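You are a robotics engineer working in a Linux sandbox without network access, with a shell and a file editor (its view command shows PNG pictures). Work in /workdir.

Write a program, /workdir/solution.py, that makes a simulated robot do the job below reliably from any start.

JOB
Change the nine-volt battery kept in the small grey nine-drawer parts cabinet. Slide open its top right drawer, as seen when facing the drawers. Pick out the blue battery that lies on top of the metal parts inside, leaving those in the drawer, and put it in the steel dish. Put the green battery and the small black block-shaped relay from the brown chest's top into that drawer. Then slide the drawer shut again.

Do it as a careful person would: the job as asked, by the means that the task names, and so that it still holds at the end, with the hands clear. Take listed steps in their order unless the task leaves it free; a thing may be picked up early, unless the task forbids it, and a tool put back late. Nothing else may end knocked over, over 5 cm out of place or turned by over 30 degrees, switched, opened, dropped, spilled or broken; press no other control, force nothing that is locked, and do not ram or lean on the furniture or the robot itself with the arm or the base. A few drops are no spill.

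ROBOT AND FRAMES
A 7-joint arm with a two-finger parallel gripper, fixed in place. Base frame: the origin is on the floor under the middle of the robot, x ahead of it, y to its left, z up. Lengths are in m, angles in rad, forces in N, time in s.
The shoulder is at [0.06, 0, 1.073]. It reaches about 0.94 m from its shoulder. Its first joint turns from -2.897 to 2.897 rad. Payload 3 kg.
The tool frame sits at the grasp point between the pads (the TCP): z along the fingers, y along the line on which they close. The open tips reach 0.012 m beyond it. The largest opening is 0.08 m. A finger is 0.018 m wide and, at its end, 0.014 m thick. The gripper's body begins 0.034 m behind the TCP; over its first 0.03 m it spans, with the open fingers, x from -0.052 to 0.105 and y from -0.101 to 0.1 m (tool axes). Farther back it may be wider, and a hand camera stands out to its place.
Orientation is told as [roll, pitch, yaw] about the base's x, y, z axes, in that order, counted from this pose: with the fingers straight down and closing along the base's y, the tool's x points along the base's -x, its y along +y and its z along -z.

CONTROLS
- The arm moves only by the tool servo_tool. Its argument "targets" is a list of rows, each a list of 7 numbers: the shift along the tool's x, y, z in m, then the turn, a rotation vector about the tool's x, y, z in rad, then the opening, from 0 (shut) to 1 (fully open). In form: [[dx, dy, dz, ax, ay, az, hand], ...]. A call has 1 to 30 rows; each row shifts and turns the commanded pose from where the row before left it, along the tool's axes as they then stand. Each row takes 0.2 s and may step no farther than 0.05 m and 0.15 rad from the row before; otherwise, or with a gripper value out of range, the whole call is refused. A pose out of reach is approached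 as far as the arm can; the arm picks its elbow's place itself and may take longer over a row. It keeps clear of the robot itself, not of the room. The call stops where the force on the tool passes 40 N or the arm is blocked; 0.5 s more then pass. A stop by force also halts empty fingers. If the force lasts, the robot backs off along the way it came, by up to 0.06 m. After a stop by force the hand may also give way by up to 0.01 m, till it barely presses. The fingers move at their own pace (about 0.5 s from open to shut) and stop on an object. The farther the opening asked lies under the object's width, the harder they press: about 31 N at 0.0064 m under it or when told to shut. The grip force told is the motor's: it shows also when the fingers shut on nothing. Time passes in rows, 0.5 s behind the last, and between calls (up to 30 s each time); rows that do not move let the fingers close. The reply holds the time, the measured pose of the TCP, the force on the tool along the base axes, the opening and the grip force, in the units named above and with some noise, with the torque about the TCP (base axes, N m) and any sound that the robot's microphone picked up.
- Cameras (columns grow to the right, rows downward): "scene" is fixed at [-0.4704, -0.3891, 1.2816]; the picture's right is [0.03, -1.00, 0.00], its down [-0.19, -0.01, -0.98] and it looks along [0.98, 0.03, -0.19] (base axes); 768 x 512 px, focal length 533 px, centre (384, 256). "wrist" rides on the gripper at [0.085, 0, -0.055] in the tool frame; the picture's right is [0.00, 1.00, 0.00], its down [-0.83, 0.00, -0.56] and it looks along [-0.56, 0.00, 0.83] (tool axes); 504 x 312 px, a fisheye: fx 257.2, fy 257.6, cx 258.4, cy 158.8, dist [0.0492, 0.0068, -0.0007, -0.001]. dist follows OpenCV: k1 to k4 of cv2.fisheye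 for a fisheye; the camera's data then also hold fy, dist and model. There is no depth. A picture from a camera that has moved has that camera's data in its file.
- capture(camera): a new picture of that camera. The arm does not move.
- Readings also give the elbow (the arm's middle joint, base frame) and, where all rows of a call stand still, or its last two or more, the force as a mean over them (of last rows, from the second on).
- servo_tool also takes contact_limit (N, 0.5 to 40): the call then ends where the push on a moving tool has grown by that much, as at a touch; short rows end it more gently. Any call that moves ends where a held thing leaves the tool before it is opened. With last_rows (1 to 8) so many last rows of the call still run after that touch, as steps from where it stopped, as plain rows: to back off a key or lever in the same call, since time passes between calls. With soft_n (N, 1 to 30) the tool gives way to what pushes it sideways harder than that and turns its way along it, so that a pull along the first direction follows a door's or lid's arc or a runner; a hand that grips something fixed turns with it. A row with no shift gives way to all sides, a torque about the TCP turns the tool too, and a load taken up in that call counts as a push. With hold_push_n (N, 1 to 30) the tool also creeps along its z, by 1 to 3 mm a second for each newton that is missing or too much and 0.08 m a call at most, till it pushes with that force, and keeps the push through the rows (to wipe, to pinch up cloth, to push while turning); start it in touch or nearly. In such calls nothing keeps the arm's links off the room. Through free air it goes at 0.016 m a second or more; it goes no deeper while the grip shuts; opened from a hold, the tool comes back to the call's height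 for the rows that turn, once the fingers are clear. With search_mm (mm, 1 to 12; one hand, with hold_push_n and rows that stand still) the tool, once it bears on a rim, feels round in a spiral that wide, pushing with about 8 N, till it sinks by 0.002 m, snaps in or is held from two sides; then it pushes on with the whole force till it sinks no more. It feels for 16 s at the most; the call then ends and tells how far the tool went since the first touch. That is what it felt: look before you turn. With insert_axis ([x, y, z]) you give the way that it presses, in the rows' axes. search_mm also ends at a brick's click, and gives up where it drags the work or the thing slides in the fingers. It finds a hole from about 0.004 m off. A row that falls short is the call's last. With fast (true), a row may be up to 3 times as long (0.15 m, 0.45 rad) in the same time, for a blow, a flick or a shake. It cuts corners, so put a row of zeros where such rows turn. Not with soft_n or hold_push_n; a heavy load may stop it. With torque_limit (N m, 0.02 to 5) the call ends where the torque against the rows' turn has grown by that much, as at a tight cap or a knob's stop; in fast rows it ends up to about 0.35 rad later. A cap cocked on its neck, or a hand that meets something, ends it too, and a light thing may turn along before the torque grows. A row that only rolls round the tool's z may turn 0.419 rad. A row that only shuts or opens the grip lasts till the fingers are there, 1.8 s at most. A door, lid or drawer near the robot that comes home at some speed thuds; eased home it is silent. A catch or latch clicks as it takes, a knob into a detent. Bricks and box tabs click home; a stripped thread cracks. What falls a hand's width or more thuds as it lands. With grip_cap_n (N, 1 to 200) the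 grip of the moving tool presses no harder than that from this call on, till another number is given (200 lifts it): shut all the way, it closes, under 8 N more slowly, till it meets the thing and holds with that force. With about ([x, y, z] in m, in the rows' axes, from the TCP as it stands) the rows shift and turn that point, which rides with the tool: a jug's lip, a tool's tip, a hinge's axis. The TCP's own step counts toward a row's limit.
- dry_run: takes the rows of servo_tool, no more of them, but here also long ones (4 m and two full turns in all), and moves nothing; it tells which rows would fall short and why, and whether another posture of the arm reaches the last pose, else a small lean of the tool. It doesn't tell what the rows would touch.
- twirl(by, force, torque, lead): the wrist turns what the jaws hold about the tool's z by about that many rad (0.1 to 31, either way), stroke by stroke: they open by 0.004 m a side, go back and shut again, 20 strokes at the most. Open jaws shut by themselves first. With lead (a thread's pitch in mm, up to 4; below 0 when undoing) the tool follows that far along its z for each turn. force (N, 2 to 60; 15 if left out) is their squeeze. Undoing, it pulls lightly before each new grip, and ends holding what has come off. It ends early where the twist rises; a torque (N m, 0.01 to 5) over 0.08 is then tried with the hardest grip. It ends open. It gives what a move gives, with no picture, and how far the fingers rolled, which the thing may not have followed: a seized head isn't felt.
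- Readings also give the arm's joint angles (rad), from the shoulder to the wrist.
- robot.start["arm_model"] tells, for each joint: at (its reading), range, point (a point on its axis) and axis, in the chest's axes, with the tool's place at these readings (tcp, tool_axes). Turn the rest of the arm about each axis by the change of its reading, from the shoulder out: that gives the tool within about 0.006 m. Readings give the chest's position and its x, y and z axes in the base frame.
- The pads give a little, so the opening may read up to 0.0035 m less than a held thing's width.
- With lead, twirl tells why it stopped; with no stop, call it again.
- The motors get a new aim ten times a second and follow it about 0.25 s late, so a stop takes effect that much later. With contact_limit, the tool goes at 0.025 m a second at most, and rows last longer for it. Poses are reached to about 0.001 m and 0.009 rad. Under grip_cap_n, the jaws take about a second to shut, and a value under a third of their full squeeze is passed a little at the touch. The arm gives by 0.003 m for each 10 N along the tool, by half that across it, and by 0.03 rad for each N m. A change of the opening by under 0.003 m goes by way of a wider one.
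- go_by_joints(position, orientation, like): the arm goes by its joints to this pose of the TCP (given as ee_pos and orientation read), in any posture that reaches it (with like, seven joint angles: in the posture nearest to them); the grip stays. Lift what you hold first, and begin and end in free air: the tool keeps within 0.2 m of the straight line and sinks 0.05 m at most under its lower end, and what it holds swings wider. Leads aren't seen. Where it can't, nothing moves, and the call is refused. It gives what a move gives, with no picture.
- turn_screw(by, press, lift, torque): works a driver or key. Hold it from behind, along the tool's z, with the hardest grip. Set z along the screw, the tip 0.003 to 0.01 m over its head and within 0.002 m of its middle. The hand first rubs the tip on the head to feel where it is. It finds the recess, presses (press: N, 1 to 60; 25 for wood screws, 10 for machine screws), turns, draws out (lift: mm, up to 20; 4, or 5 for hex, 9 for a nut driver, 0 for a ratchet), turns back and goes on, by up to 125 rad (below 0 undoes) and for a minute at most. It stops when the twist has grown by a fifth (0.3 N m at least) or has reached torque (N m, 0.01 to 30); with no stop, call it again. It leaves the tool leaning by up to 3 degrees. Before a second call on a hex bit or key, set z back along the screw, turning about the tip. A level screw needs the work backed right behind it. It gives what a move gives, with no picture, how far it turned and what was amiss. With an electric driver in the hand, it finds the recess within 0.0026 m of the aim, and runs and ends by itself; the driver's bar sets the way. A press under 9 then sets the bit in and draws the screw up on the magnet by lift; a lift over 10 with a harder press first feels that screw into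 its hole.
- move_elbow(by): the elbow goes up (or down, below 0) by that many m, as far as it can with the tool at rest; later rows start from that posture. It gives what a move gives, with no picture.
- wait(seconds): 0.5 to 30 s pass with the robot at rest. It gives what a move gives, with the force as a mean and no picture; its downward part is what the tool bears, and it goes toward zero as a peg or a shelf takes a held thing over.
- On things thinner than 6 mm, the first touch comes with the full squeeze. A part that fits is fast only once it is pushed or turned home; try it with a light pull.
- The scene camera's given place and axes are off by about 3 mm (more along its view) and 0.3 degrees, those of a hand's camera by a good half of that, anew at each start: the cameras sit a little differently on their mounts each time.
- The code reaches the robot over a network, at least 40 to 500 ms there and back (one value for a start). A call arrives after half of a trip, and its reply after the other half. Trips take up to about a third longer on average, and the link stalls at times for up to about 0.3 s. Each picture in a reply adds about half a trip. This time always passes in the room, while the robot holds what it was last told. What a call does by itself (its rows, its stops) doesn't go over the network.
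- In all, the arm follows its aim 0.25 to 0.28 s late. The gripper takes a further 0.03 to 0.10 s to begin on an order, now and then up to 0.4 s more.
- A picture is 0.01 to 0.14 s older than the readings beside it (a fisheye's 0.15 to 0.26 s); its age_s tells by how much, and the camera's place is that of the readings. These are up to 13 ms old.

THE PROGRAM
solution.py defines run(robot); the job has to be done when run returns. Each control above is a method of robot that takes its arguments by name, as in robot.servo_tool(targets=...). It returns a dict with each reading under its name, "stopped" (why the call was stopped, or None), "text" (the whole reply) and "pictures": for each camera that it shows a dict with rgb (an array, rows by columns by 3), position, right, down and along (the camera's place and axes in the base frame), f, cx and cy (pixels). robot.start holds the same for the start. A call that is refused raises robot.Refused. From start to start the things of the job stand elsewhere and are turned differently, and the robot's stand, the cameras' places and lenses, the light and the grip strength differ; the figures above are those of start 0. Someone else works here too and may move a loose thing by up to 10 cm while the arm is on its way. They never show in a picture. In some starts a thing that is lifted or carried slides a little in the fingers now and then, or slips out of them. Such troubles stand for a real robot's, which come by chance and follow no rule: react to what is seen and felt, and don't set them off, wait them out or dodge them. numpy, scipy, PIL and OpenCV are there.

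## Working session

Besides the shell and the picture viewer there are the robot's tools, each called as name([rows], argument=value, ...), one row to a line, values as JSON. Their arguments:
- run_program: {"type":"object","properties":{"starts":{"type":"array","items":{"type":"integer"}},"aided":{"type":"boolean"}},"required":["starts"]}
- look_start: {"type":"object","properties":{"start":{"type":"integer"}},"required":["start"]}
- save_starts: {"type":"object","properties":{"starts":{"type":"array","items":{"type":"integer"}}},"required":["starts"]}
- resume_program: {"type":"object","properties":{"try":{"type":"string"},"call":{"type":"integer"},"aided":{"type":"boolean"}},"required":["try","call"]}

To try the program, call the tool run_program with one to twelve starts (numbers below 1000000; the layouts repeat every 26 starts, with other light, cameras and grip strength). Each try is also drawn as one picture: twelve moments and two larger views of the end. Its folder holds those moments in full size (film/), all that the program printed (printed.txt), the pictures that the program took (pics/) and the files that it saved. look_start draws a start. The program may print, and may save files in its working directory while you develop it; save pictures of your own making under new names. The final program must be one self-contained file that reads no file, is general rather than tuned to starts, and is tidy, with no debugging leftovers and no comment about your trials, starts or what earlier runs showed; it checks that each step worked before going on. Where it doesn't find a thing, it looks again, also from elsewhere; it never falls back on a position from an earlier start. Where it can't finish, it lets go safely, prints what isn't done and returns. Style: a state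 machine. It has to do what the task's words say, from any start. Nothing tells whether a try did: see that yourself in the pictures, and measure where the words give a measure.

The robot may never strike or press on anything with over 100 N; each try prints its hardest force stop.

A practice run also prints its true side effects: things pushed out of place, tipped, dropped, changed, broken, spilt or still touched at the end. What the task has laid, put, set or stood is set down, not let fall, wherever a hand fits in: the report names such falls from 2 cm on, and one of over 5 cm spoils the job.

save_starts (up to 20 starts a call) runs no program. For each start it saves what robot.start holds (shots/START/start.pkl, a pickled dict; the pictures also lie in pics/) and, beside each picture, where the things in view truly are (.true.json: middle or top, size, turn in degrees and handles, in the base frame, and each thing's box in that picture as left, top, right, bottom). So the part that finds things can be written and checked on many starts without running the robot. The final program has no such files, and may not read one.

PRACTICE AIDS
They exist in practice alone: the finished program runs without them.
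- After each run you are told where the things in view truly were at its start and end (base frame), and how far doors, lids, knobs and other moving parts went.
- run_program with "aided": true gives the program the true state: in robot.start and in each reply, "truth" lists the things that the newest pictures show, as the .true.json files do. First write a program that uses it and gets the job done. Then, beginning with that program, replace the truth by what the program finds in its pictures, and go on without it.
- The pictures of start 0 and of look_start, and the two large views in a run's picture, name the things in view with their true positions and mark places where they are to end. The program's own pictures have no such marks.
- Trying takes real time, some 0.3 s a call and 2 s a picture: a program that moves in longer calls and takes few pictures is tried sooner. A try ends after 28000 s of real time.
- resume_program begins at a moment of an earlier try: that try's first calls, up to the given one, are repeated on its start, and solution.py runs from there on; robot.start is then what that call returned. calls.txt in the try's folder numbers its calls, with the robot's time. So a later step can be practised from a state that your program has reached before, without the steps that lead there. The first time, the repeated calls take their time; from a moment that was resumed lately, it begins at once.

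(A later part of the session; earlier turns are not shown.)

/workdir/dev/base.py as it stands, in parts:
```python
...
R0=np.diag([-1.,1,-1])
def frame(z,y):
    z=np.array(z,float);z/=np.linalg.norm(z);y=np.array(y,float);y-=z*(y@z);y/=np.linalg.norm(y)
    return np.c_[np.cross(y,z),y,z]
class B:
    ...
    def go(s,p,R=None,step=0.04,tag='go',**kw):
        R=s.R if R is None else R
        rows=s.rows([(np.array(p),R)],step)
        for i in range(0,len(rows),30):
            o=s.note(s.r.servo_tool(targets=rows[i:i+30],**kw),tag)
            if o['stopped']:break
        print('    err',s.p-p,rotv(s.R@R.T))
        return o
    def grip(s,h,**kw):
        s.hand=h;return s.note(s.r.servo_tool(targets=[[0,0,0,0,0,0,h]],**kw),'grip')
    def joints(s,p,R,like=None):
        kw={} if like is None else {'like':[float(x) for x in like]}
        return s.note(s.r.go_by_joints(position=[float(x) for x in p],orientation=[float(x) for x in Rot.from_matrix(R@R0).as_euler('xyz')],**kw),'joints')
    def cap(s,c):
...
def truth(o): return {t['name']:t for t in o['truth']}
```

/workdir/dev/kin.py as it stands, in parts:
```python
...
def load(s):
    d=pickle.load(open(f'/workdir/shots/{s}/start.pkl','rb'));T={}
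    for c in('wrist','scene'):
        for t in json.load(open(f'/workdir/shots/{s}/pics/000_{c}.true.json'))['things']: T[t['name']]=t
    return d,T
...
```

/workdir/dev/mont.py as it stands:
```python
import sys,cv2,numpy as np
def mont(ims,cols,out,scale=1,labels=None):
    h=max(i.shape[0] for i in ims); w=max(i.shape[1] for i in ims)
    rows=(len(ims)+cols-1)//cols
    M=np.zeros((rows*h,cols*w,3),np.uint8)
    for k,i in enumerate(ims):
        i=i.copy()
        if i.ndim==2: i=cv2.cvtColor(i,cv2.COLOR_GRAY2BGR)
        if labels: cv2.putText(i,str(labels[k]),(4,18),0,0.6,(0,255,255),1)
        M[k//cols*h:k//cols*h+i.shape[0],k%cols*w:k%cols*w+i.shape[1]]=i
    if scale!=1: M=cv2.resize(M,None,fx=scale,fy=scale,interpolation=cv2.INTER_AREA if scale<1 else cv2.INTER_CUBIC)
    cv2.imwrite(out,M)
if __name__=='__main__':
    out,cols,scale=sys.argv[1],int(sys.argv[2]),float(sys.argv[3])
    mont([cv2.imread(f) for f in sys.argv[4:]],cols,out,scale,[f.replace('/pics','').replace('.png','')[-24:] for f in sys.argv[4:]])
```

View /workdir/dev/m1.png

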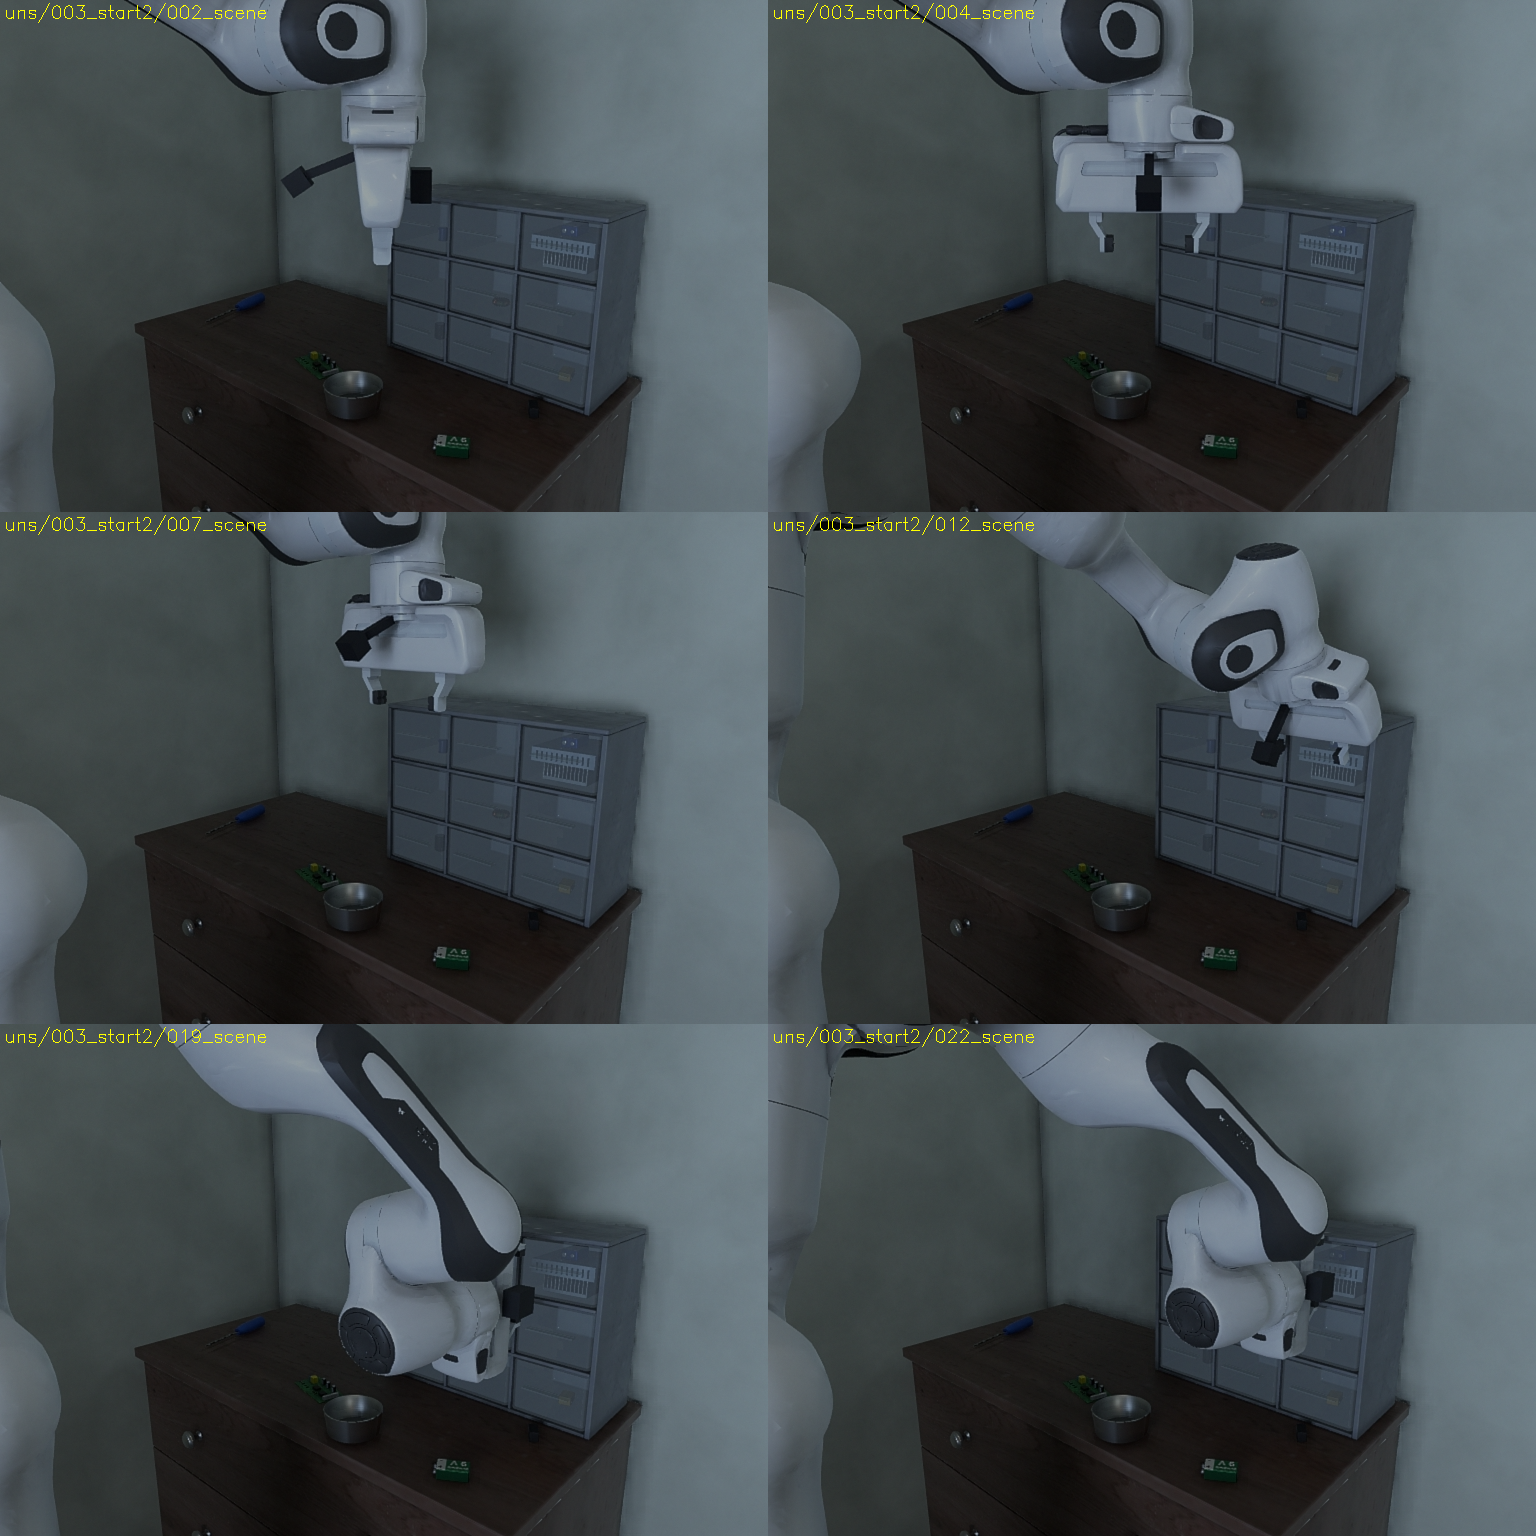

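View /workdir/dev/m2.png

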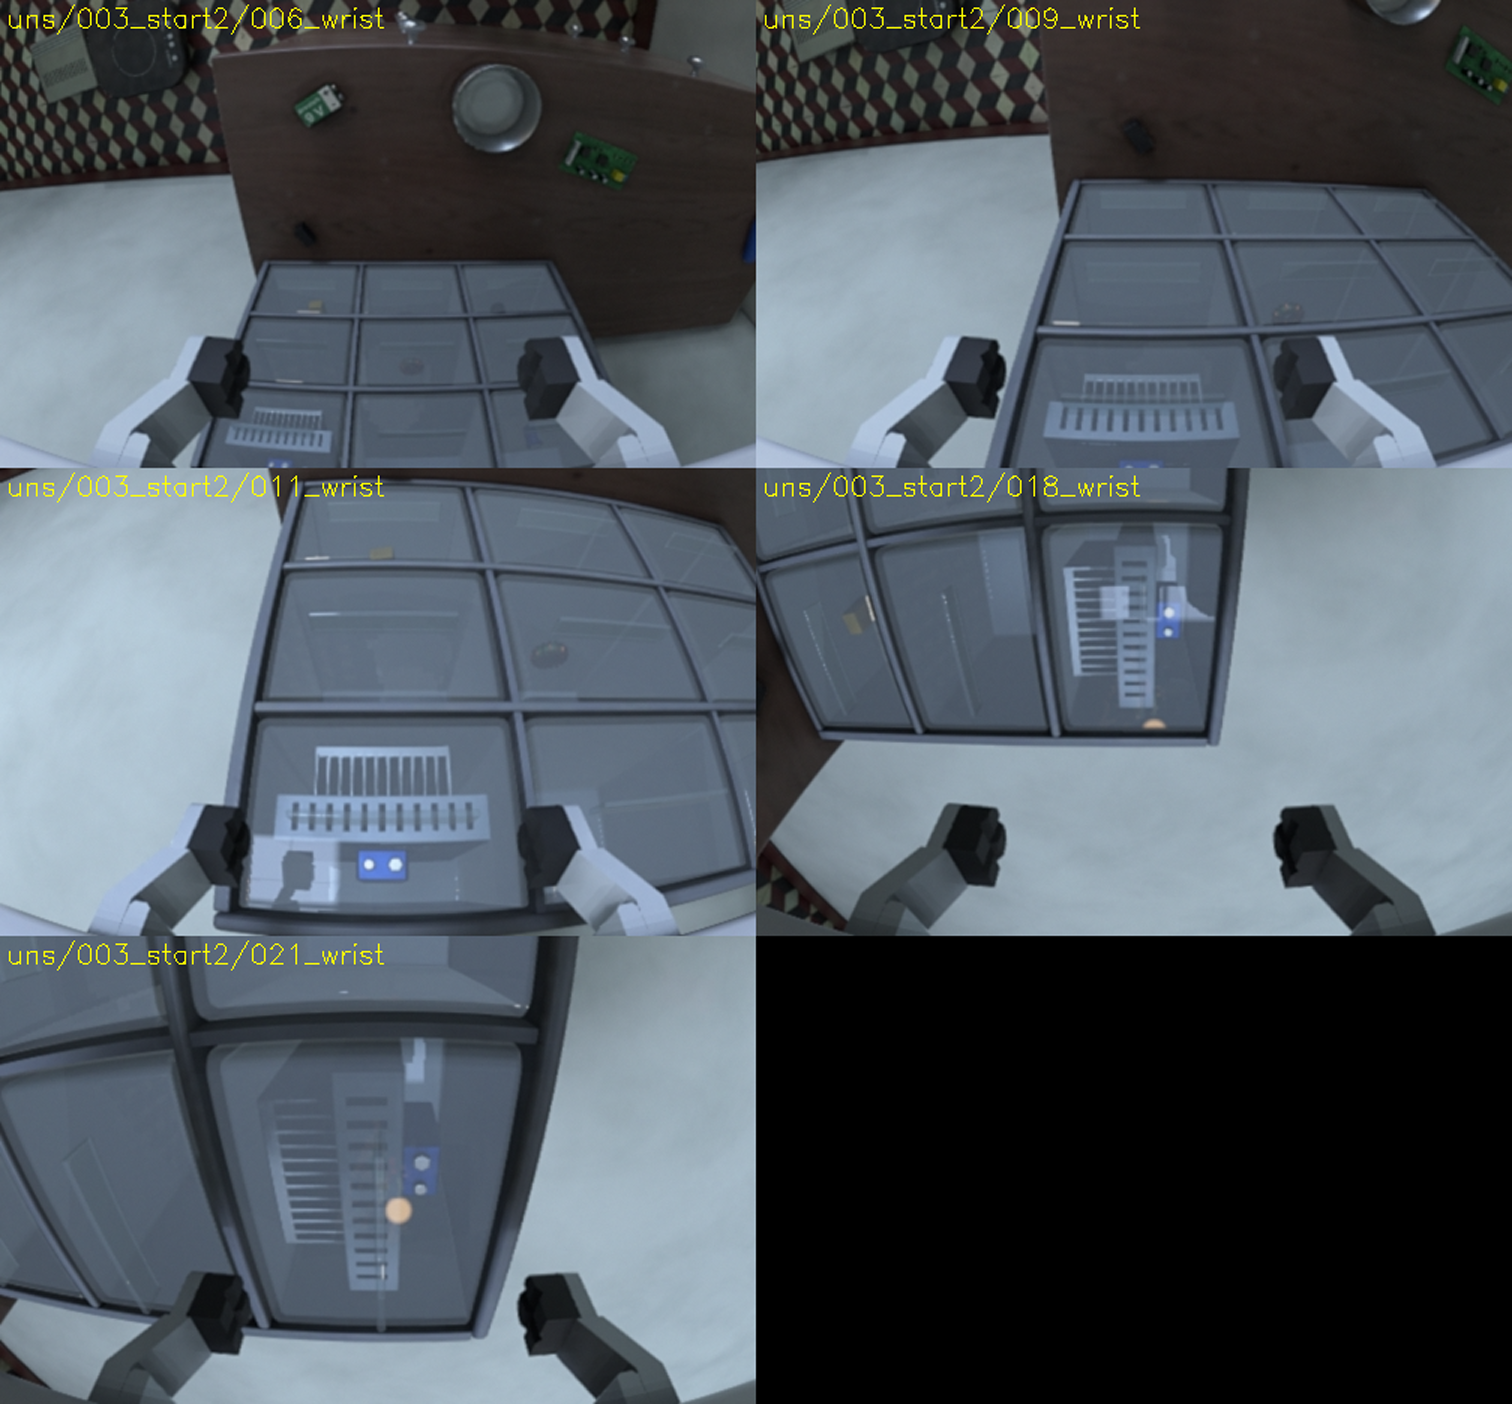

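```bash
cd /workdir; cat dev/base.py > solution.py; cat >> solution.py <<'E'
def run(robot):
    b=B(robot);T=truth(robot.start)
    t=T['top right parts cabinet drawer'];h=np.array(t['handles'][0]);n=np.array(t['axis']);n/=np.linalg.norm(n);Z=np.array([0,0,1.]);r=np.cross(Z,n)
    Rd=frame(-Z,-r)
    def cap(c='wrist'):
        o=b.cap(c);print('CAP',c,[(t['name'][:9],t.get('centre'),t.get('now',t.get('yaw')),t.get('tilt')) for t in o['truth'] if 'battery' in t['name'] or t['name'] in('top right parts cabinet drawer','black relay')]);return truth(o)
    b.hand=0.3
    b.go(h+n*0.2+Z*0.15,Rd)
    o=b.joints(h+n*0.14,frame(-n,Z))
    b.go(h+n*0.02)
    o=b.go(h-n*0.005,step=0.002,contact_limit=3,tag='touch');print(o['text']);cap()
    b.go(b.p+n*0.002)
    b.grip(0);cap()
    p=b.p.copy()
    b.go(p+n*0.03,step=0.005,tag='pull');b.go(p+n*0.06,step=0.005,tag='pull');cap()
    b.go(p+n*0.135,step=0.005,tag='pull',contact_limit=6);cap()
    b.grip(0.3);b.go(b.p+n*0.03);cap();cap('scene')
    b.go(b.p+Z*0.12)
    b.hand=0.65
    b.joints(h+n*0.15+Z*0.15,Rd,like=robot.start['joint angles'])
    b.go(h+n*0.10+Z*0.09,Rd);T2=cap();cap('scene')
    c=np.array(T2['blue nine-volt battery']['centre'])
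    b.go(c+Z*0.05,Rd);cap()
    b.go(c+Z*0.006,Rd,step=0.01);cap()
    b.grip(0);cap()
    b.go(c+Z*0.06,Rd,step=0.02);cap()
    d=np.array(T['steel dish']['centre'])
    b.go(np.r_[d[:2],1.12],Rd);cap()
    b.go(np.r_[d[:2],0.92],Rd);cap()
    b.go(np.r_[d[:2],0.86],Rd);cap()
    b.go(np.r_[d[:2],0.805],Rd,step=0.003,contact_limit=2,tag='set');cap();cap('scene')
    b.grip(0.5);b.go(b.p+Z*0.08);cap()
    c=np.array(T['black relay']['centre'])
    b.go(c+n*0.16+Z*0.08);cap()
    for i in range(12):print()
    print(' '*3000)
E
```

```text
(no output)
```

run_program(starts=[2], aided=true)

```text
start 2: the program ran to its end; ended at 61 s after 44 calls; force stops 0; side effects: dish was pushed out of place; dish is still touched; picture: runs/004_start2/film.png
truly, at the start (base frame, m): top right parts cabinet drawer middle [0.835, -0.15, 1.032], slid to 0.0 (shut 0.0, open 0.125); blue nine-volt battery middle [0.816, -0.15, 1.067], turned 180.0 degrees; steel dish middle [0.544, 0.059, 0.82], turned -140.0 degrees; green nine-volt battery middle [0.547, -0.121, 0.808], turned 121.0 degrees; top right parts cabinet drawer inside top [0.836, -0.15, 1.006], turned -90.0 degrees; black relay middle [0.712, -0.154, 0.808], turned -149.0 degrees; top left parts cabinet drawer middle [0.835, 0.109, 1.032], slid to 0.0 (shut 0.0, open 0.125); blue electrolytic capacitor middle [0.837, 0.109, 1.019], turned -150.0 degrees
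truly, at the end (base frame, m): top right parts cabinet drawer middle [0.71, -0.15, 1.032], slid to 0.1248 (shut 0.0, open 0.125); blue nine-volt battery middle [0.549, -0.153, 0.881], turned 180.0 degrees; steel dish middle [0.55, -0.155, 0.889], turned -140.0 degrees; green nine-volt battery middle [0.547, -0.121, 0.808], turned 121.0 degrees; black relay middle [0.712, -0.154, 0.808], turned -149.0 degrees; finned heat sink middle [0.71, -0.15, 1.021], turned 180.0 degrees; aluminium power unit middle [0.71, -0.15, 1.047], turned -90.0 degrees; middle right parts cabinet drawer middle [0.835, -0.15, 0.935], slid to 0.0 (shut 0.0, open 0.125); bottom right parts cabinet drawer middle [0.835, -0.15, 0.838], slid to 0.0 (shut 0.0, open 0.125); yellow film capacitor middle [0.836, -0.15, 0.819], turned -170.0 degrees; bottom middle parts cabinet drawer middle [0.835, -0.02, 0.838], slid to 0.0 (shut 0.0, open 0.125); small green circuit board middle [0.61, 0.21, 0.806], turned -105.0 degrees; middle left parts cabinet drawer middle [0.835, 0.109, 0.935], slid to 0.0 (shut 0.0, open 0.125); bottom left parts cabinet drawer middle [0.835, 0.109, 0.838], slid to 0.0 (shut 0.0, open 0.125); black electrolytic capacitor middle [0.837, 0.109, 0.827], turned 180.0 degrees; top brown chest drawer middle [0.644, 0.21, 0.642], slid to 0.0 (shut 0.0, open 0.343)
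truly, parts that move: top right parts cabinet drawer slides from 0 (shut) to 125 (open) mm: 0 at the start, 0 to 124.8 on the way, 124.8 at the end; top left parts cabinet drawer slides from 0 (shut) to 125 (open) mm: 0 at the start, 0 to 0 on the way, 0 at the end; top middle parts cabinet drawer slides from 0 (shut) to 125 (open) mm: 0 at the start, 0 to 0 on the way, 0 at the end; middle right parts cabinet drawer slides from 0 (shut) to 125 (open) mm: 0 at the start, 0 to 0 on the way, 0 at the end; middle middle parts cabinet drawer slides from 0 (shut) to 125 (open) mm: 0 at the start, 0 to 0 on the way, 0 at the end; bottom right parts cabinet drawer slides from 0 (shut) to 125 (open) mm: 0 at the start, 0 to 0 on the way, 0 at the end; bottom middle parts cabinet drawer slides from 0 (shut) to 125 (open) mm: 0 at the start, 0 to 0 on the way, 0 at the end; middle left parts cabinet drawer slides from 0 (shut) to 125 (open) mm: 0 at the start, 0 to 0 on the way, 0 at the end
```

```bash
cd /workdir; R=$(ls -d runs/* | tail -1); cut -c1-260 $R/printed.txt | grep -v '^ *$' | grep -v '^chest'; python3 dev/mont.py dev/m2.png 3 1 $(ls $R/pics/*wrist.png | tail -16);python3 dev/mont.py dev/m1.png 2 1 $(ls $R/pics/*scene.png | tail -2)
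```

```text
 t 0.0 [0.5107, 0.1133, 1.3231] [0.0, 0.0, 0.0] F [0.2, 0.5, 0.1] T [0.0, 0.01, 0.0] gap 0.08 0.1 q [0.197, -0.237, 0.04, 1.679, 0.01, 1.698, 0.239] None 
go t 2.3 [0.5522, -0.151, 1.2002] [0.0, 0.0, 0.003] F [-1.1, 0.0, 0.3] T [-0.01, 0.01, 0.0] gap 0.0237 0.1 q [-0.002, -0.155, -0.274, 1.908, -0.042, 1.386, -0.267] None 
    err [ 0.0002 -0.001  -0.0008] [0.    0.    0.003]
joints t 6.9 [0.6122, -0.1502, 1.051] [1.573, -0.003, -1.571] F [-0.4, 0.6, 0.1] T [0.01, -0.01, 0.02] gap 0.0237 0.1 q [-0.058, -0.04, -0.298, 2.531, 2.707, 0.967, -1.328] None 
go t 8.2 [0.7315, -0.1492, 1.0509] [1.574, -0.003, -1.569] F [0.1, 0.0, -0.9] T [-0.03, -0.01, -0.02] gap 0.0237 0.1 q [-0.023, 0.258, -0.253, 2.142, 2.787, 0.873, -1.272] None 
    err [-0.0005  0.0008 -0.0001] [ 0.    -0.001  0.002]
touch t 11.0 [0.7486, -0.1508, 1.0511] [1.574, -0.003, -1.571] F [-0.6, 0.0, -0.3] T [0.0, -0.01, 0.0] gap 0.0236 0.1 q [-0.023, 0.3, -0.25, 2.077, 2.793, 0.852, -1.262] stopped in row 10: the force on the tool changed by as much as was asked; the commanded po
    err [-0.0084 -0.0008  0.0001] [ 0.     0.    -0.002]
clock: 11.0
ee_pos: [0.7486, -0.1508, 1.0511]
orientation: [1.574, -0.003, -1.571]
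wrist_force: [-0.6, 0.0, -0.3]
torque: [0.0, -0.01, 0.0]
finger_gap: 0.0236
gripper_force: 0.1
joint angles: [-0.023, 0.3, -0.25, 2.077, 2.793, 0.852, -1.262]
elbow: [0.2271, -0.0255, 1.3527]
joints allow a turn about the tool's z of: [3.491, -2.618]
stopped in row 10: the force on the tool changed by as much as was asked; the commanded pose now lies on the row's line, as far along as the tool got
CAP wrist [('top right', [0.835, -0.15, 1.032], -0.0, None), ('blue nine', [0.816, -0.15, 1.067], 180.0, 0), ('green nin', [0.547, -0.121, 0.808], 121.0, 0), ('black rel', [0.712, -0.154, 0.808], -149.0, 0)]
go t 12.3 [0.7468, -0.1507, 1.0505] [1.574, -0.003, -1.571] F [0.0, -0.3, 0.0] T [0.01, -0.01, -0.01] gap 0.0239 0.1 q [-0.023, 0.297, -0.25, 2.084, 2.793, 0.855, -1.265] None 
    err [ 0.0002  0.0001 -0.0006] [0. 0. 0.]
grip t 13.4 [0.7467, -0.1507, 1.051] [1.571, 0.0, -1.571] F [-1.0, 0.2, 2.1] T [0.03, -0.01, 0.15] gap 0.003 35.9 q [-0.023, 0.295, -0.25, 2.084, 2.791, 0.848, -1.258] None 
CAP wrist [('top right', [0.835, -0.15, 1.032], 0.0001, None), ('blue nine', [0.816, -0.15, 1.067], 180.0, 0), ('green nin', [0.547, -0.121, 0.808], 121.0, 0), ('black rel', [0.712, -0.154, 0.808], -149.0, 0)]
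pull t 15.9 [0.7169, -0.1506, 1.0511] [1.571, 0.0, -1.571] F [1.9, -0.3, 2.5] T [-0.05, -0.03, 0.0] gap 0.003 35.9 q [-0.028, 0.222, -0.257, 2.19, 2.777, 0.883, -1.276] None 
    err [0.0002 0.0001 0.0001] [0. 0. 0.]
pull t 18.0 [0.6866, -0.1508, 1.0511] [1.571, 0.0, -1.571] F [1.2, -0.2, 0.1] T [0.02, -0.02, -0.27] gap 0.003 36.3 q [-0.035, 0.147, -0.267, 2.293, 2.761, 0.911, -1.29] None 
    err [-0.0001 -0.0001  0.0001] [0. 0. 0.]
CAP wrist [('top right', [0.775, -0.15, 1.032], 0.0603, None), ('blue nine', [0.756, -0.15, 1.067], 180.0, 0), ('green nin', [0.547, -0.121, 0.808], 121.0, 0), ('black rel', [0.712, -0.154, 0.808], -149.0, 0)]
pull t 22.2 [0.6218, -0.1508, 1.0512] [1.571, 0.0, -1.571] F [0.4, -0.5, 0.3] T [0.17, 0.0, 0.46] gap 0.003 36.0 q [-0.059, -0.016, -0.288, 2.499, 2.712, 0.956, -1.318] stopped in row 15: the force on the tool changed by as much as was asked; the commanded pos
    err [ 0.0101 -0.0001  0.0002] [0. 0. 0.]
CAP wrist [('top right', [0.71, -0.15, 1.032], 0.1248, None), ('blue nine', [0.691, -0.15, 1.067], 180.0, 0), ('green nin', [0.547, -0.121, 0.808], 121.0, 0), ('black rel', [0.712, -0.154, 0.808], -149.0, 0)]
grip t 23.6 [0.6218, -0.1508, 1.0512] [1.571, 0.0, -1.571] F [-0.5, 0.2, -0.5] T [0.03, -0.04, 0.02] gap 0.0238 0.0 q [-0.059, -0.016, -0.288, 2.499, 2.712, 0.956, -1.318] None 
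go t 24.6 [0.591, -0.1507, 1.0511] [1.569, 0.0, -1.572] F [-1.5, 0.2, -0.3] T [-0.03, 0.01, 0.0] gap 0.0238 0.1 q [-0.075, -0.096, -0.3, 2.592, 2.684, 0.969, -1.33] None 
    err [-0.0008  0.0001 -0.0001] [ 0.     0.002 -0.001]
CAP wrist [('top right', [0.71, -0.15, 1.032], 0.1248, None), ('blue nine', [0.691, -0.15, 1.067], 180.0, 0), ('green nin', [0.547, -0.121, 0.808], 121.0, 0), ('black rel', [0.712, -0.154, 0.808], -149.0, 0)]
CAP scene [('top right', [0.71, -0.15, 1.032], 0.1248, None), ('blue nine', [0.691, -0.15, 1.067], 180.0, 0), ('green nin', [0.547, -0.121, 0.808], 121.0, 0), ('black rel', [0.712, -0.154, 0.808], -149.0, 0)]
go t 26.8 [0.593, -0.1497, 1.1705] [1.568, 0.0, -1.569] F [0.4, -0.1, -0.3] T [-0.01, -0.01, -0.03] gap 0.0238 0.0 q [-0.066, -0.321, -0.255, 2.473, 2.604, 0.632, -1.208] None 
    err [ 0.002   0.001  -0.0006] [-0.     0.001  0.003]
joints t 31.3 [0.6026, -0.1506, 1.2012] [0.005, 0.0, -0.002] F [0.7, -0.2, -0.1] T [-0.02, -0.02, 0.0] gap 0.0238 0.0 q [-0.133, 0.002, -0.14, 1.731, 0.005, 1.41, -0.272] None 
go t 32.4 [0.6514, -0.1489, 1.1418] [-0.003, 0.004, 0.0] F [0.0, 0.3, 2.3] T [0.0, -0.04, 0.04] gap 0.052 0.0 q [-0.124, 0.157, -0.131, 1.686, 0.017, 1.302, -0.258] None 
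    err [-0.0006  0.0011  0.0008] [-0.003  0.004  0.   ]
CAP wrist [('top right', [0.71, -0.15, 1.032], 0.1248, None), ('blue nine', [0.691, -0.15, 1.067], 180.0, 0), ('green nin', [0.547, -0.121, 0.808], 121.0, 0), ('black rel', [0.712, -0.154, 0.808], -149.0, 0)]
CAP scene [('top right', [0.71, -0.15, 1.032], 0.1248, None), ('blue nine', [0.691, -0.15, 1.067], 180.0, 0), ('green nin', [0.547, -0.121, 0.808], 121.0, 0), ('black rel', [0.712, -0.154, 0.808], -149.0, 0)]
go t 34.2 [0.6904, -0.1507, 1.1164] [-0.003, 0.002, -0.002] F [0.3, 0.3, 0.9] T [0.02, 0.01, -0.02] gap 0.052 0.1 q [-0.126, 0.291, -0.126, 1.567, 0.033, 1.288, -0.253] None 
    err [-0.0006 -0.0007 -0.0006] [-0.003  0.002 -0.002]
CAP wrist [('top right', [0.71, -0.15, 1.032], 0.1248, None), ('blue nine', [0.691, -0.15, 1.067], 180.0, 0), ('green nin', [0.547, -0.121, 0.808], 121.0, 0), ('black rel', [0.712, -0.154, 0.808], -149.0, 0)]
go t 36.4 [0.6913, -0.1494, 1.0723] [0.002, -0.005, 0.0] F [-0.1, 0.6, 0.9] T [0.02, -0.02, -0.01] gap 0.052 0.1 q [-0.126, 0.307, -0.122, 1.658, 0.044, 1.175, -0.26] None 
    err [ 0.0003  0.0006 -0.0007] [ 0.002 -0.005  0.   ]
CAP wrist [('top right', [0.71, -0.15, 1.032], 0.1248, None), ('blue nine', [0.691, -0.15, 1.067], 180.0, 0), ('green nin', [0.547, -0.121, 0.808], 121.0, 0), ('black rel', [0.712, -0.154, 0.808], -149.0, 0)]
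grip t 38.3 [0.6913, -0.1496, 1.0725] [0.002, -0.005, 0.007] F [-0.8, -0.5, -0.4] T [0.01, 0.02, 0.07] gap 0.0256 35.7 q [-0.127, 0.307, -0.122, 1.658, 0.044, 1.175, -0.267] None 
CAP wrist [('top right', [0.71, -0.15, 1.032], 0.1248, None), ('blue nine', [0.691, -0.15, 1.067], -179.0, 0), ('green nin', [0.547, -0.121, 0.808], 121.0, 0), ('black rel', [0.712, -0.154, 0.808], -149.0, 0)]
go t 40.0 [0.6912, -0.1498, 1.1273] [-0.005, 0.002, -0.002] F [0.1, 0.5, -0.2] T [0.02, 0.04, -0.03] gap 0.0256 36.4 q [-0.126, 0.288, -0.124, 1.543, 0.031, 1.312, -0.251] None 
    err [0.0002 0.0002 0.0003] [-0.005  0.002 -0.002]
CAP wrist [('top right', [0.71, -0.15, 1.032], 0.1248, None), ('blue nine', [0.691, -0.15, 1.122], -180.0, 0), ('green nin', [0.547, -0.121, 0.808], 121.0, 0), ('black rel', [0.712, -0.154, 0.808], -149.0, 0)]
go t 42.7 [0.5446, 0.0586, 1.1203] [0.005, -0.003, -0.004] F [0.4, 0.7, -0.7] T [0.01, 0.02, -0.04] gap 0.0256 35.7 q [0.066, -0.215, 0.047, 2.183, 0.017, 1.169, 0.112] None 
    err [ 0.0006 -0.0004  0.0003] [ 0.005 -0.003 -0.004]
CAP wrist [('top right', [0.71, -0.15, 1.032], 0.1248, None), ('blue nine', [0.544, 0.059, 1.114], 180.0, 0), ('green nin', [0.547, -0.121, 0.808], 121.0, 0), ('black rel', [0.712, -0.154, 0.808], -149.0, 0)]
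go t 45.0 [0.544, 0.0592, 0.9198] [0.0, -0.002, 0.002] F [-0.7, 0.8, 0.0] T [0.02, -0.02, -0.03] gap 0.0256 36.3 q [0.066, 0.063, 0.054, 2.431, -0.005, 0.646, 0.122] None 
    err [ 0.      0.0002 -0.0002] [ 0.    -0.002  0.002]
CAP wrist [('top right', [0.71, -0.15, 1.032], 0.1248, None), ('blue nine', [0.544, 0.059, 0.914], -180.0, 0), ('green nin', [0.547, -0.121, 0.808], 121.0, 0), ('black rel', [0.712, -0.154, 0.808], -149.0, 0)]
go t 46.4 [0.5433, 0.058, 0.8605] [0.0, -0.002, 0.002] F [-0.3, -0.1, -0.3] T [-0.02, 0.01, -0.01] gap 0.0256 35.9 q [0.068, 0.201, 0.049, 2.447, -0.019, 0.492, 0.133] None 
    err [-0.0007 -0.001   0.0005] [ 0.    -0.002  0.002]
CAP wrist [('top right', [0.71, -0.15, 1.032], 0.1248, None), ('blue nine', [0.543, 0.058, 0.855], -180.0, 0), ('green nin', [0.547, -0.121, 0.808], 121.0, 0), ('black rel', [0.712, -0.154, 0.808], -149.0, 0)]
set t 50.8 [0.5437, 0.0598, 0.8183] [0.0, -0.002, 0.002] F [0.7, 0.2, 0.3] T [0.02, -0.03, 0.0] gap 0.0256 35.6 q [0.075, 0.314, 0.042, 2.435, -0.033, 0.393, 0.145] stopped in row 16: the force on the tool changed by as much as was asked; the commanded pose no
    err [-0.0003  0.0008  0.0133] [ 0.    -0.002  0.002]
CAP wrist [('top right', [0.71, -0.15, 1.032], 0.1248, None), ('blue nine', [0.543, 0.06, 0.812], -180.0, 0), ('green nin', [0.547, -0.121, 0.808], 121.0, 0), ('black rel', [0.712, -0.154, 0.808], -149.0, 0)]
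CAP scene [('top right', [0.71, -0.15, 1.032], 0.1248, None), ('blue nine', [0.543, 0.06, 0.813], -180.0, 0), ('green nin', [0.547, -0.121, 0.808], 121.0, 0), ('black rel', [0.712, -0.154, 0.808], -149.0, 0)]
grip t 57.2 [0.5437, 0.0598, 0.8186] [-0.004, 0.005, 0.002] F [0.1, 0.0, 1.1] T [0.05, 0.0, -0.02] gap 0.03 0.0 q [0.08, 0.314, 0.04, 2.431, -0.038, 0.403, 0.15] None 
go t 58.3 [0.5431, 0.0593, 0.8973] [-0.005, 0.004, 0.002] F [-1.0, 0.3, -0.8] T [0.02, 0.02, 0.01] gap 0.031 0.1 q [0.073, 0.112, 0.049, 2.438, -0.017, 0.597, 0.134] None 
    err [-0.0006 -0.0005 -0.0013] [-0.001 -0.001  0.   ]
CAP wrist [('top right', [0.71, -0.15, 1.032], 0.1248, None), ('blue nine', [0.543, 0.06, 0.892], 180.0, 2), ('green nin', [0.547, -0.121, 0.808], 121.0, 0), ('black rel', [0.712, -0.154, 0.808], -149.0, 0)]
go t 60.8 [0.5499, -0.1541, 0.8872] [-0.002, 0.007, -0.001] F [0.4, 0.2, -1.5] T [0.02, 0.0, -0.04] gap 0.0311 0.1 q [-0.183, 0.199, -0.117, 2.347, 0.035, 0.602, -0.326] None 
    err [-0.0021 -0.0001 -0.0008] [ 0.003  0.003 -0.003]
CAP wrist [('top right', [0.71, -0.15, 1.032], 0.1248, None), ('blue nine', [0.549, -0.153, 0.881], 180.0, 2), ('green nin', [0.547, -0.121, 0.808], 121.0, 0), ('black rel', [0.712, -0.154, 0.808], -149.0, 0)]
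```

View /workdir/dev/m2.png

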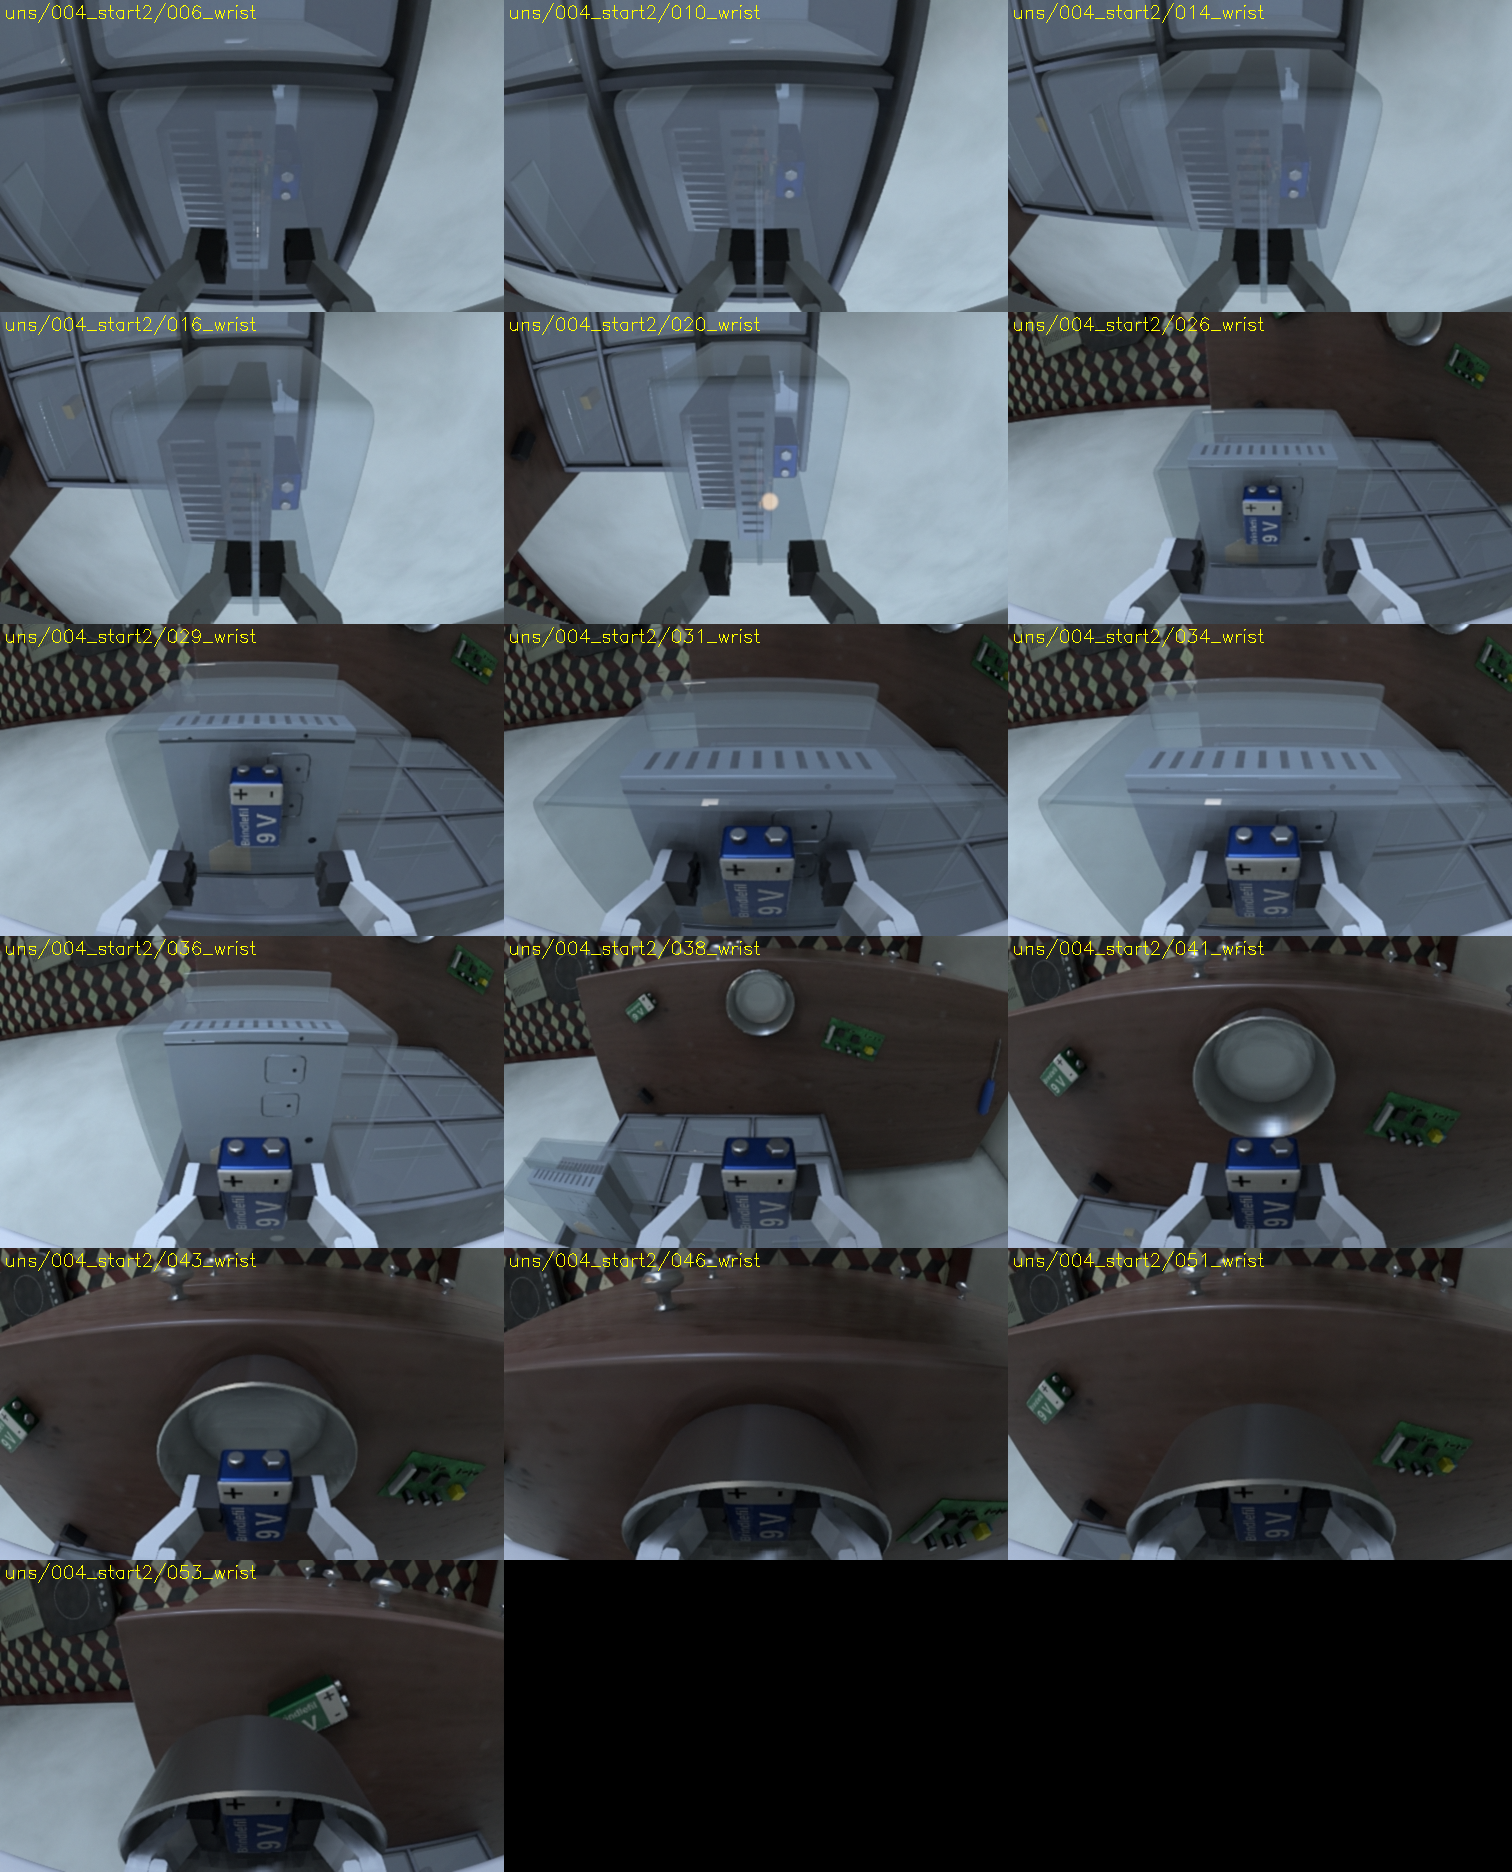

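```bash
cd /workdir; cat > dev/cam.py <<'E'
import numpy as np,cv2,json
def loadpic(f):
    d=json.load(open(f.replace('.png','.json')));d={k:(np.array(v) if isinstance(v,list) else v) for k,v in d.items()}
    d['rgb']=cv2.imread(f)[:,:,::-1].copy();return d
def project(c,P):
    M=np.array([c['right'],c['down'],c['along']]);X=(np.asarray(P)-c['position'])@M.T
    if c.get('model')=='fisheye':
        r=np.hypot(X[...,0],X[...,1])+1e-12;t=np.arctan2(r,X[...,2]);k=c['dist'];t2=t*t
        s=t*(1+t2*(k[0]+t2*(k[1]+t2*(k[2]+t2*k[3]))))/r
    else: s=1/X[...,2]
    return np.stack([c['cx']+c['f']*s*X[...,0],c['cy']+c.get('fy',c['f'])*s*X[...,1]],-1)
def rect(c,o,a,b,ar,br,res,grid=0.01,gain=True,off=0.5):
    A=np.arange(ar[0],ar[1],res);Bv=np.arange(br[1],br[0],-res)
    P=np.array(o)+A[None,:,None]*np.array(a)+Bv[:,None,None]*np.array(b)
    uv=(project(c,P)-off).astype(np.float32)
    im=cv2.remap(c['rgb'][:,:,::-1].copy(),uv[...,0],uv[...,1],cv2.INTER_CUBIC)
    if gain: im=np.clip(im*(240/np.percentile(im,99.5)),0,255).astype(np.uint8)
    if grid:
        ov=im.copy()
        for x in np.arange(np.ceil(ar[0]/grid),ar[1]/grid):
            u=int(round((x*grid-ar[0])/res));cv2.line(ov,(u,0),(u,im.shape[0]),(0,255,255) if x%5 else (0,0,255))
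            if x%2==0: cv2.putText(im,'%d'%round(x*grid*1000),(u-10,10),0,0.35,(0,255,0));cv2.putText(ov,'%d'%round(x*grid*1000),(u-10,10),0,0.35,(0,255,0))
        for x in np.arange(np.ceil(br[0]/grid),br[1]/grid):
            u=int(round((br[1]-x*grid)/res));cv2.line(ov,(0,u),(im.shape[1],u),(0,255,255) if x%5 else (0,0,255))
            if x%2==0: cv2.putText(im,'%d'%round(x*grid*1000),(0,u+3),0,0.35,(0,255,0));cv2.putText(ov,'%d'%round(x*grid*1000),(0,u+3),0,0.35,(0,255,0))
        im=cv2.addWeighted(im,0.75,ov,0.25,0)
    return im
E
cd dev; python3 -c "
from cam import *;from mont import mont;from base import *
R='../runs/003_start2/pics/'
Ra=Rot.from_euler('xyz',[0.002, 0.0, -0.85]).as_matrix()@R0;Rb=Rot.from_euler('xyz',[0.004, 0.003, 0.723]).as_matrix()@R0
a=rect(loadpic(R+'002_scene.png'),[0.4448, -0.088, 1.0997],Ra[:,0],-Ra[:,2],(-.12,.14),(-.03,.26),0.0004)
b=rect(loadpic(R+'004_scene.png'),[0.4448, -0.0856, 1.1],Rb[:,1],-Rb[:,2],(-.13,.13),(-.03,.26),0.0004)
mont([a,b],2,'m1.png')
a=rect(loadpic(R+'011_wrist.png'),[0.7606, -0.15, 0.8],[0,-1,0],[0,0,1],(-.2,.09),(0.08,.32),0.0004)
b=rect(loadpic('../shots/18/pics/000_scene.png'),[0.1995, 0.7106, 0.8],[1,0,0],[0,0,1],(-.35,.09),(-0.02,.32),0.0006,grid=0.01)
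mont([a,b],2,'m2.png')
"
```

```text
(no output)
```

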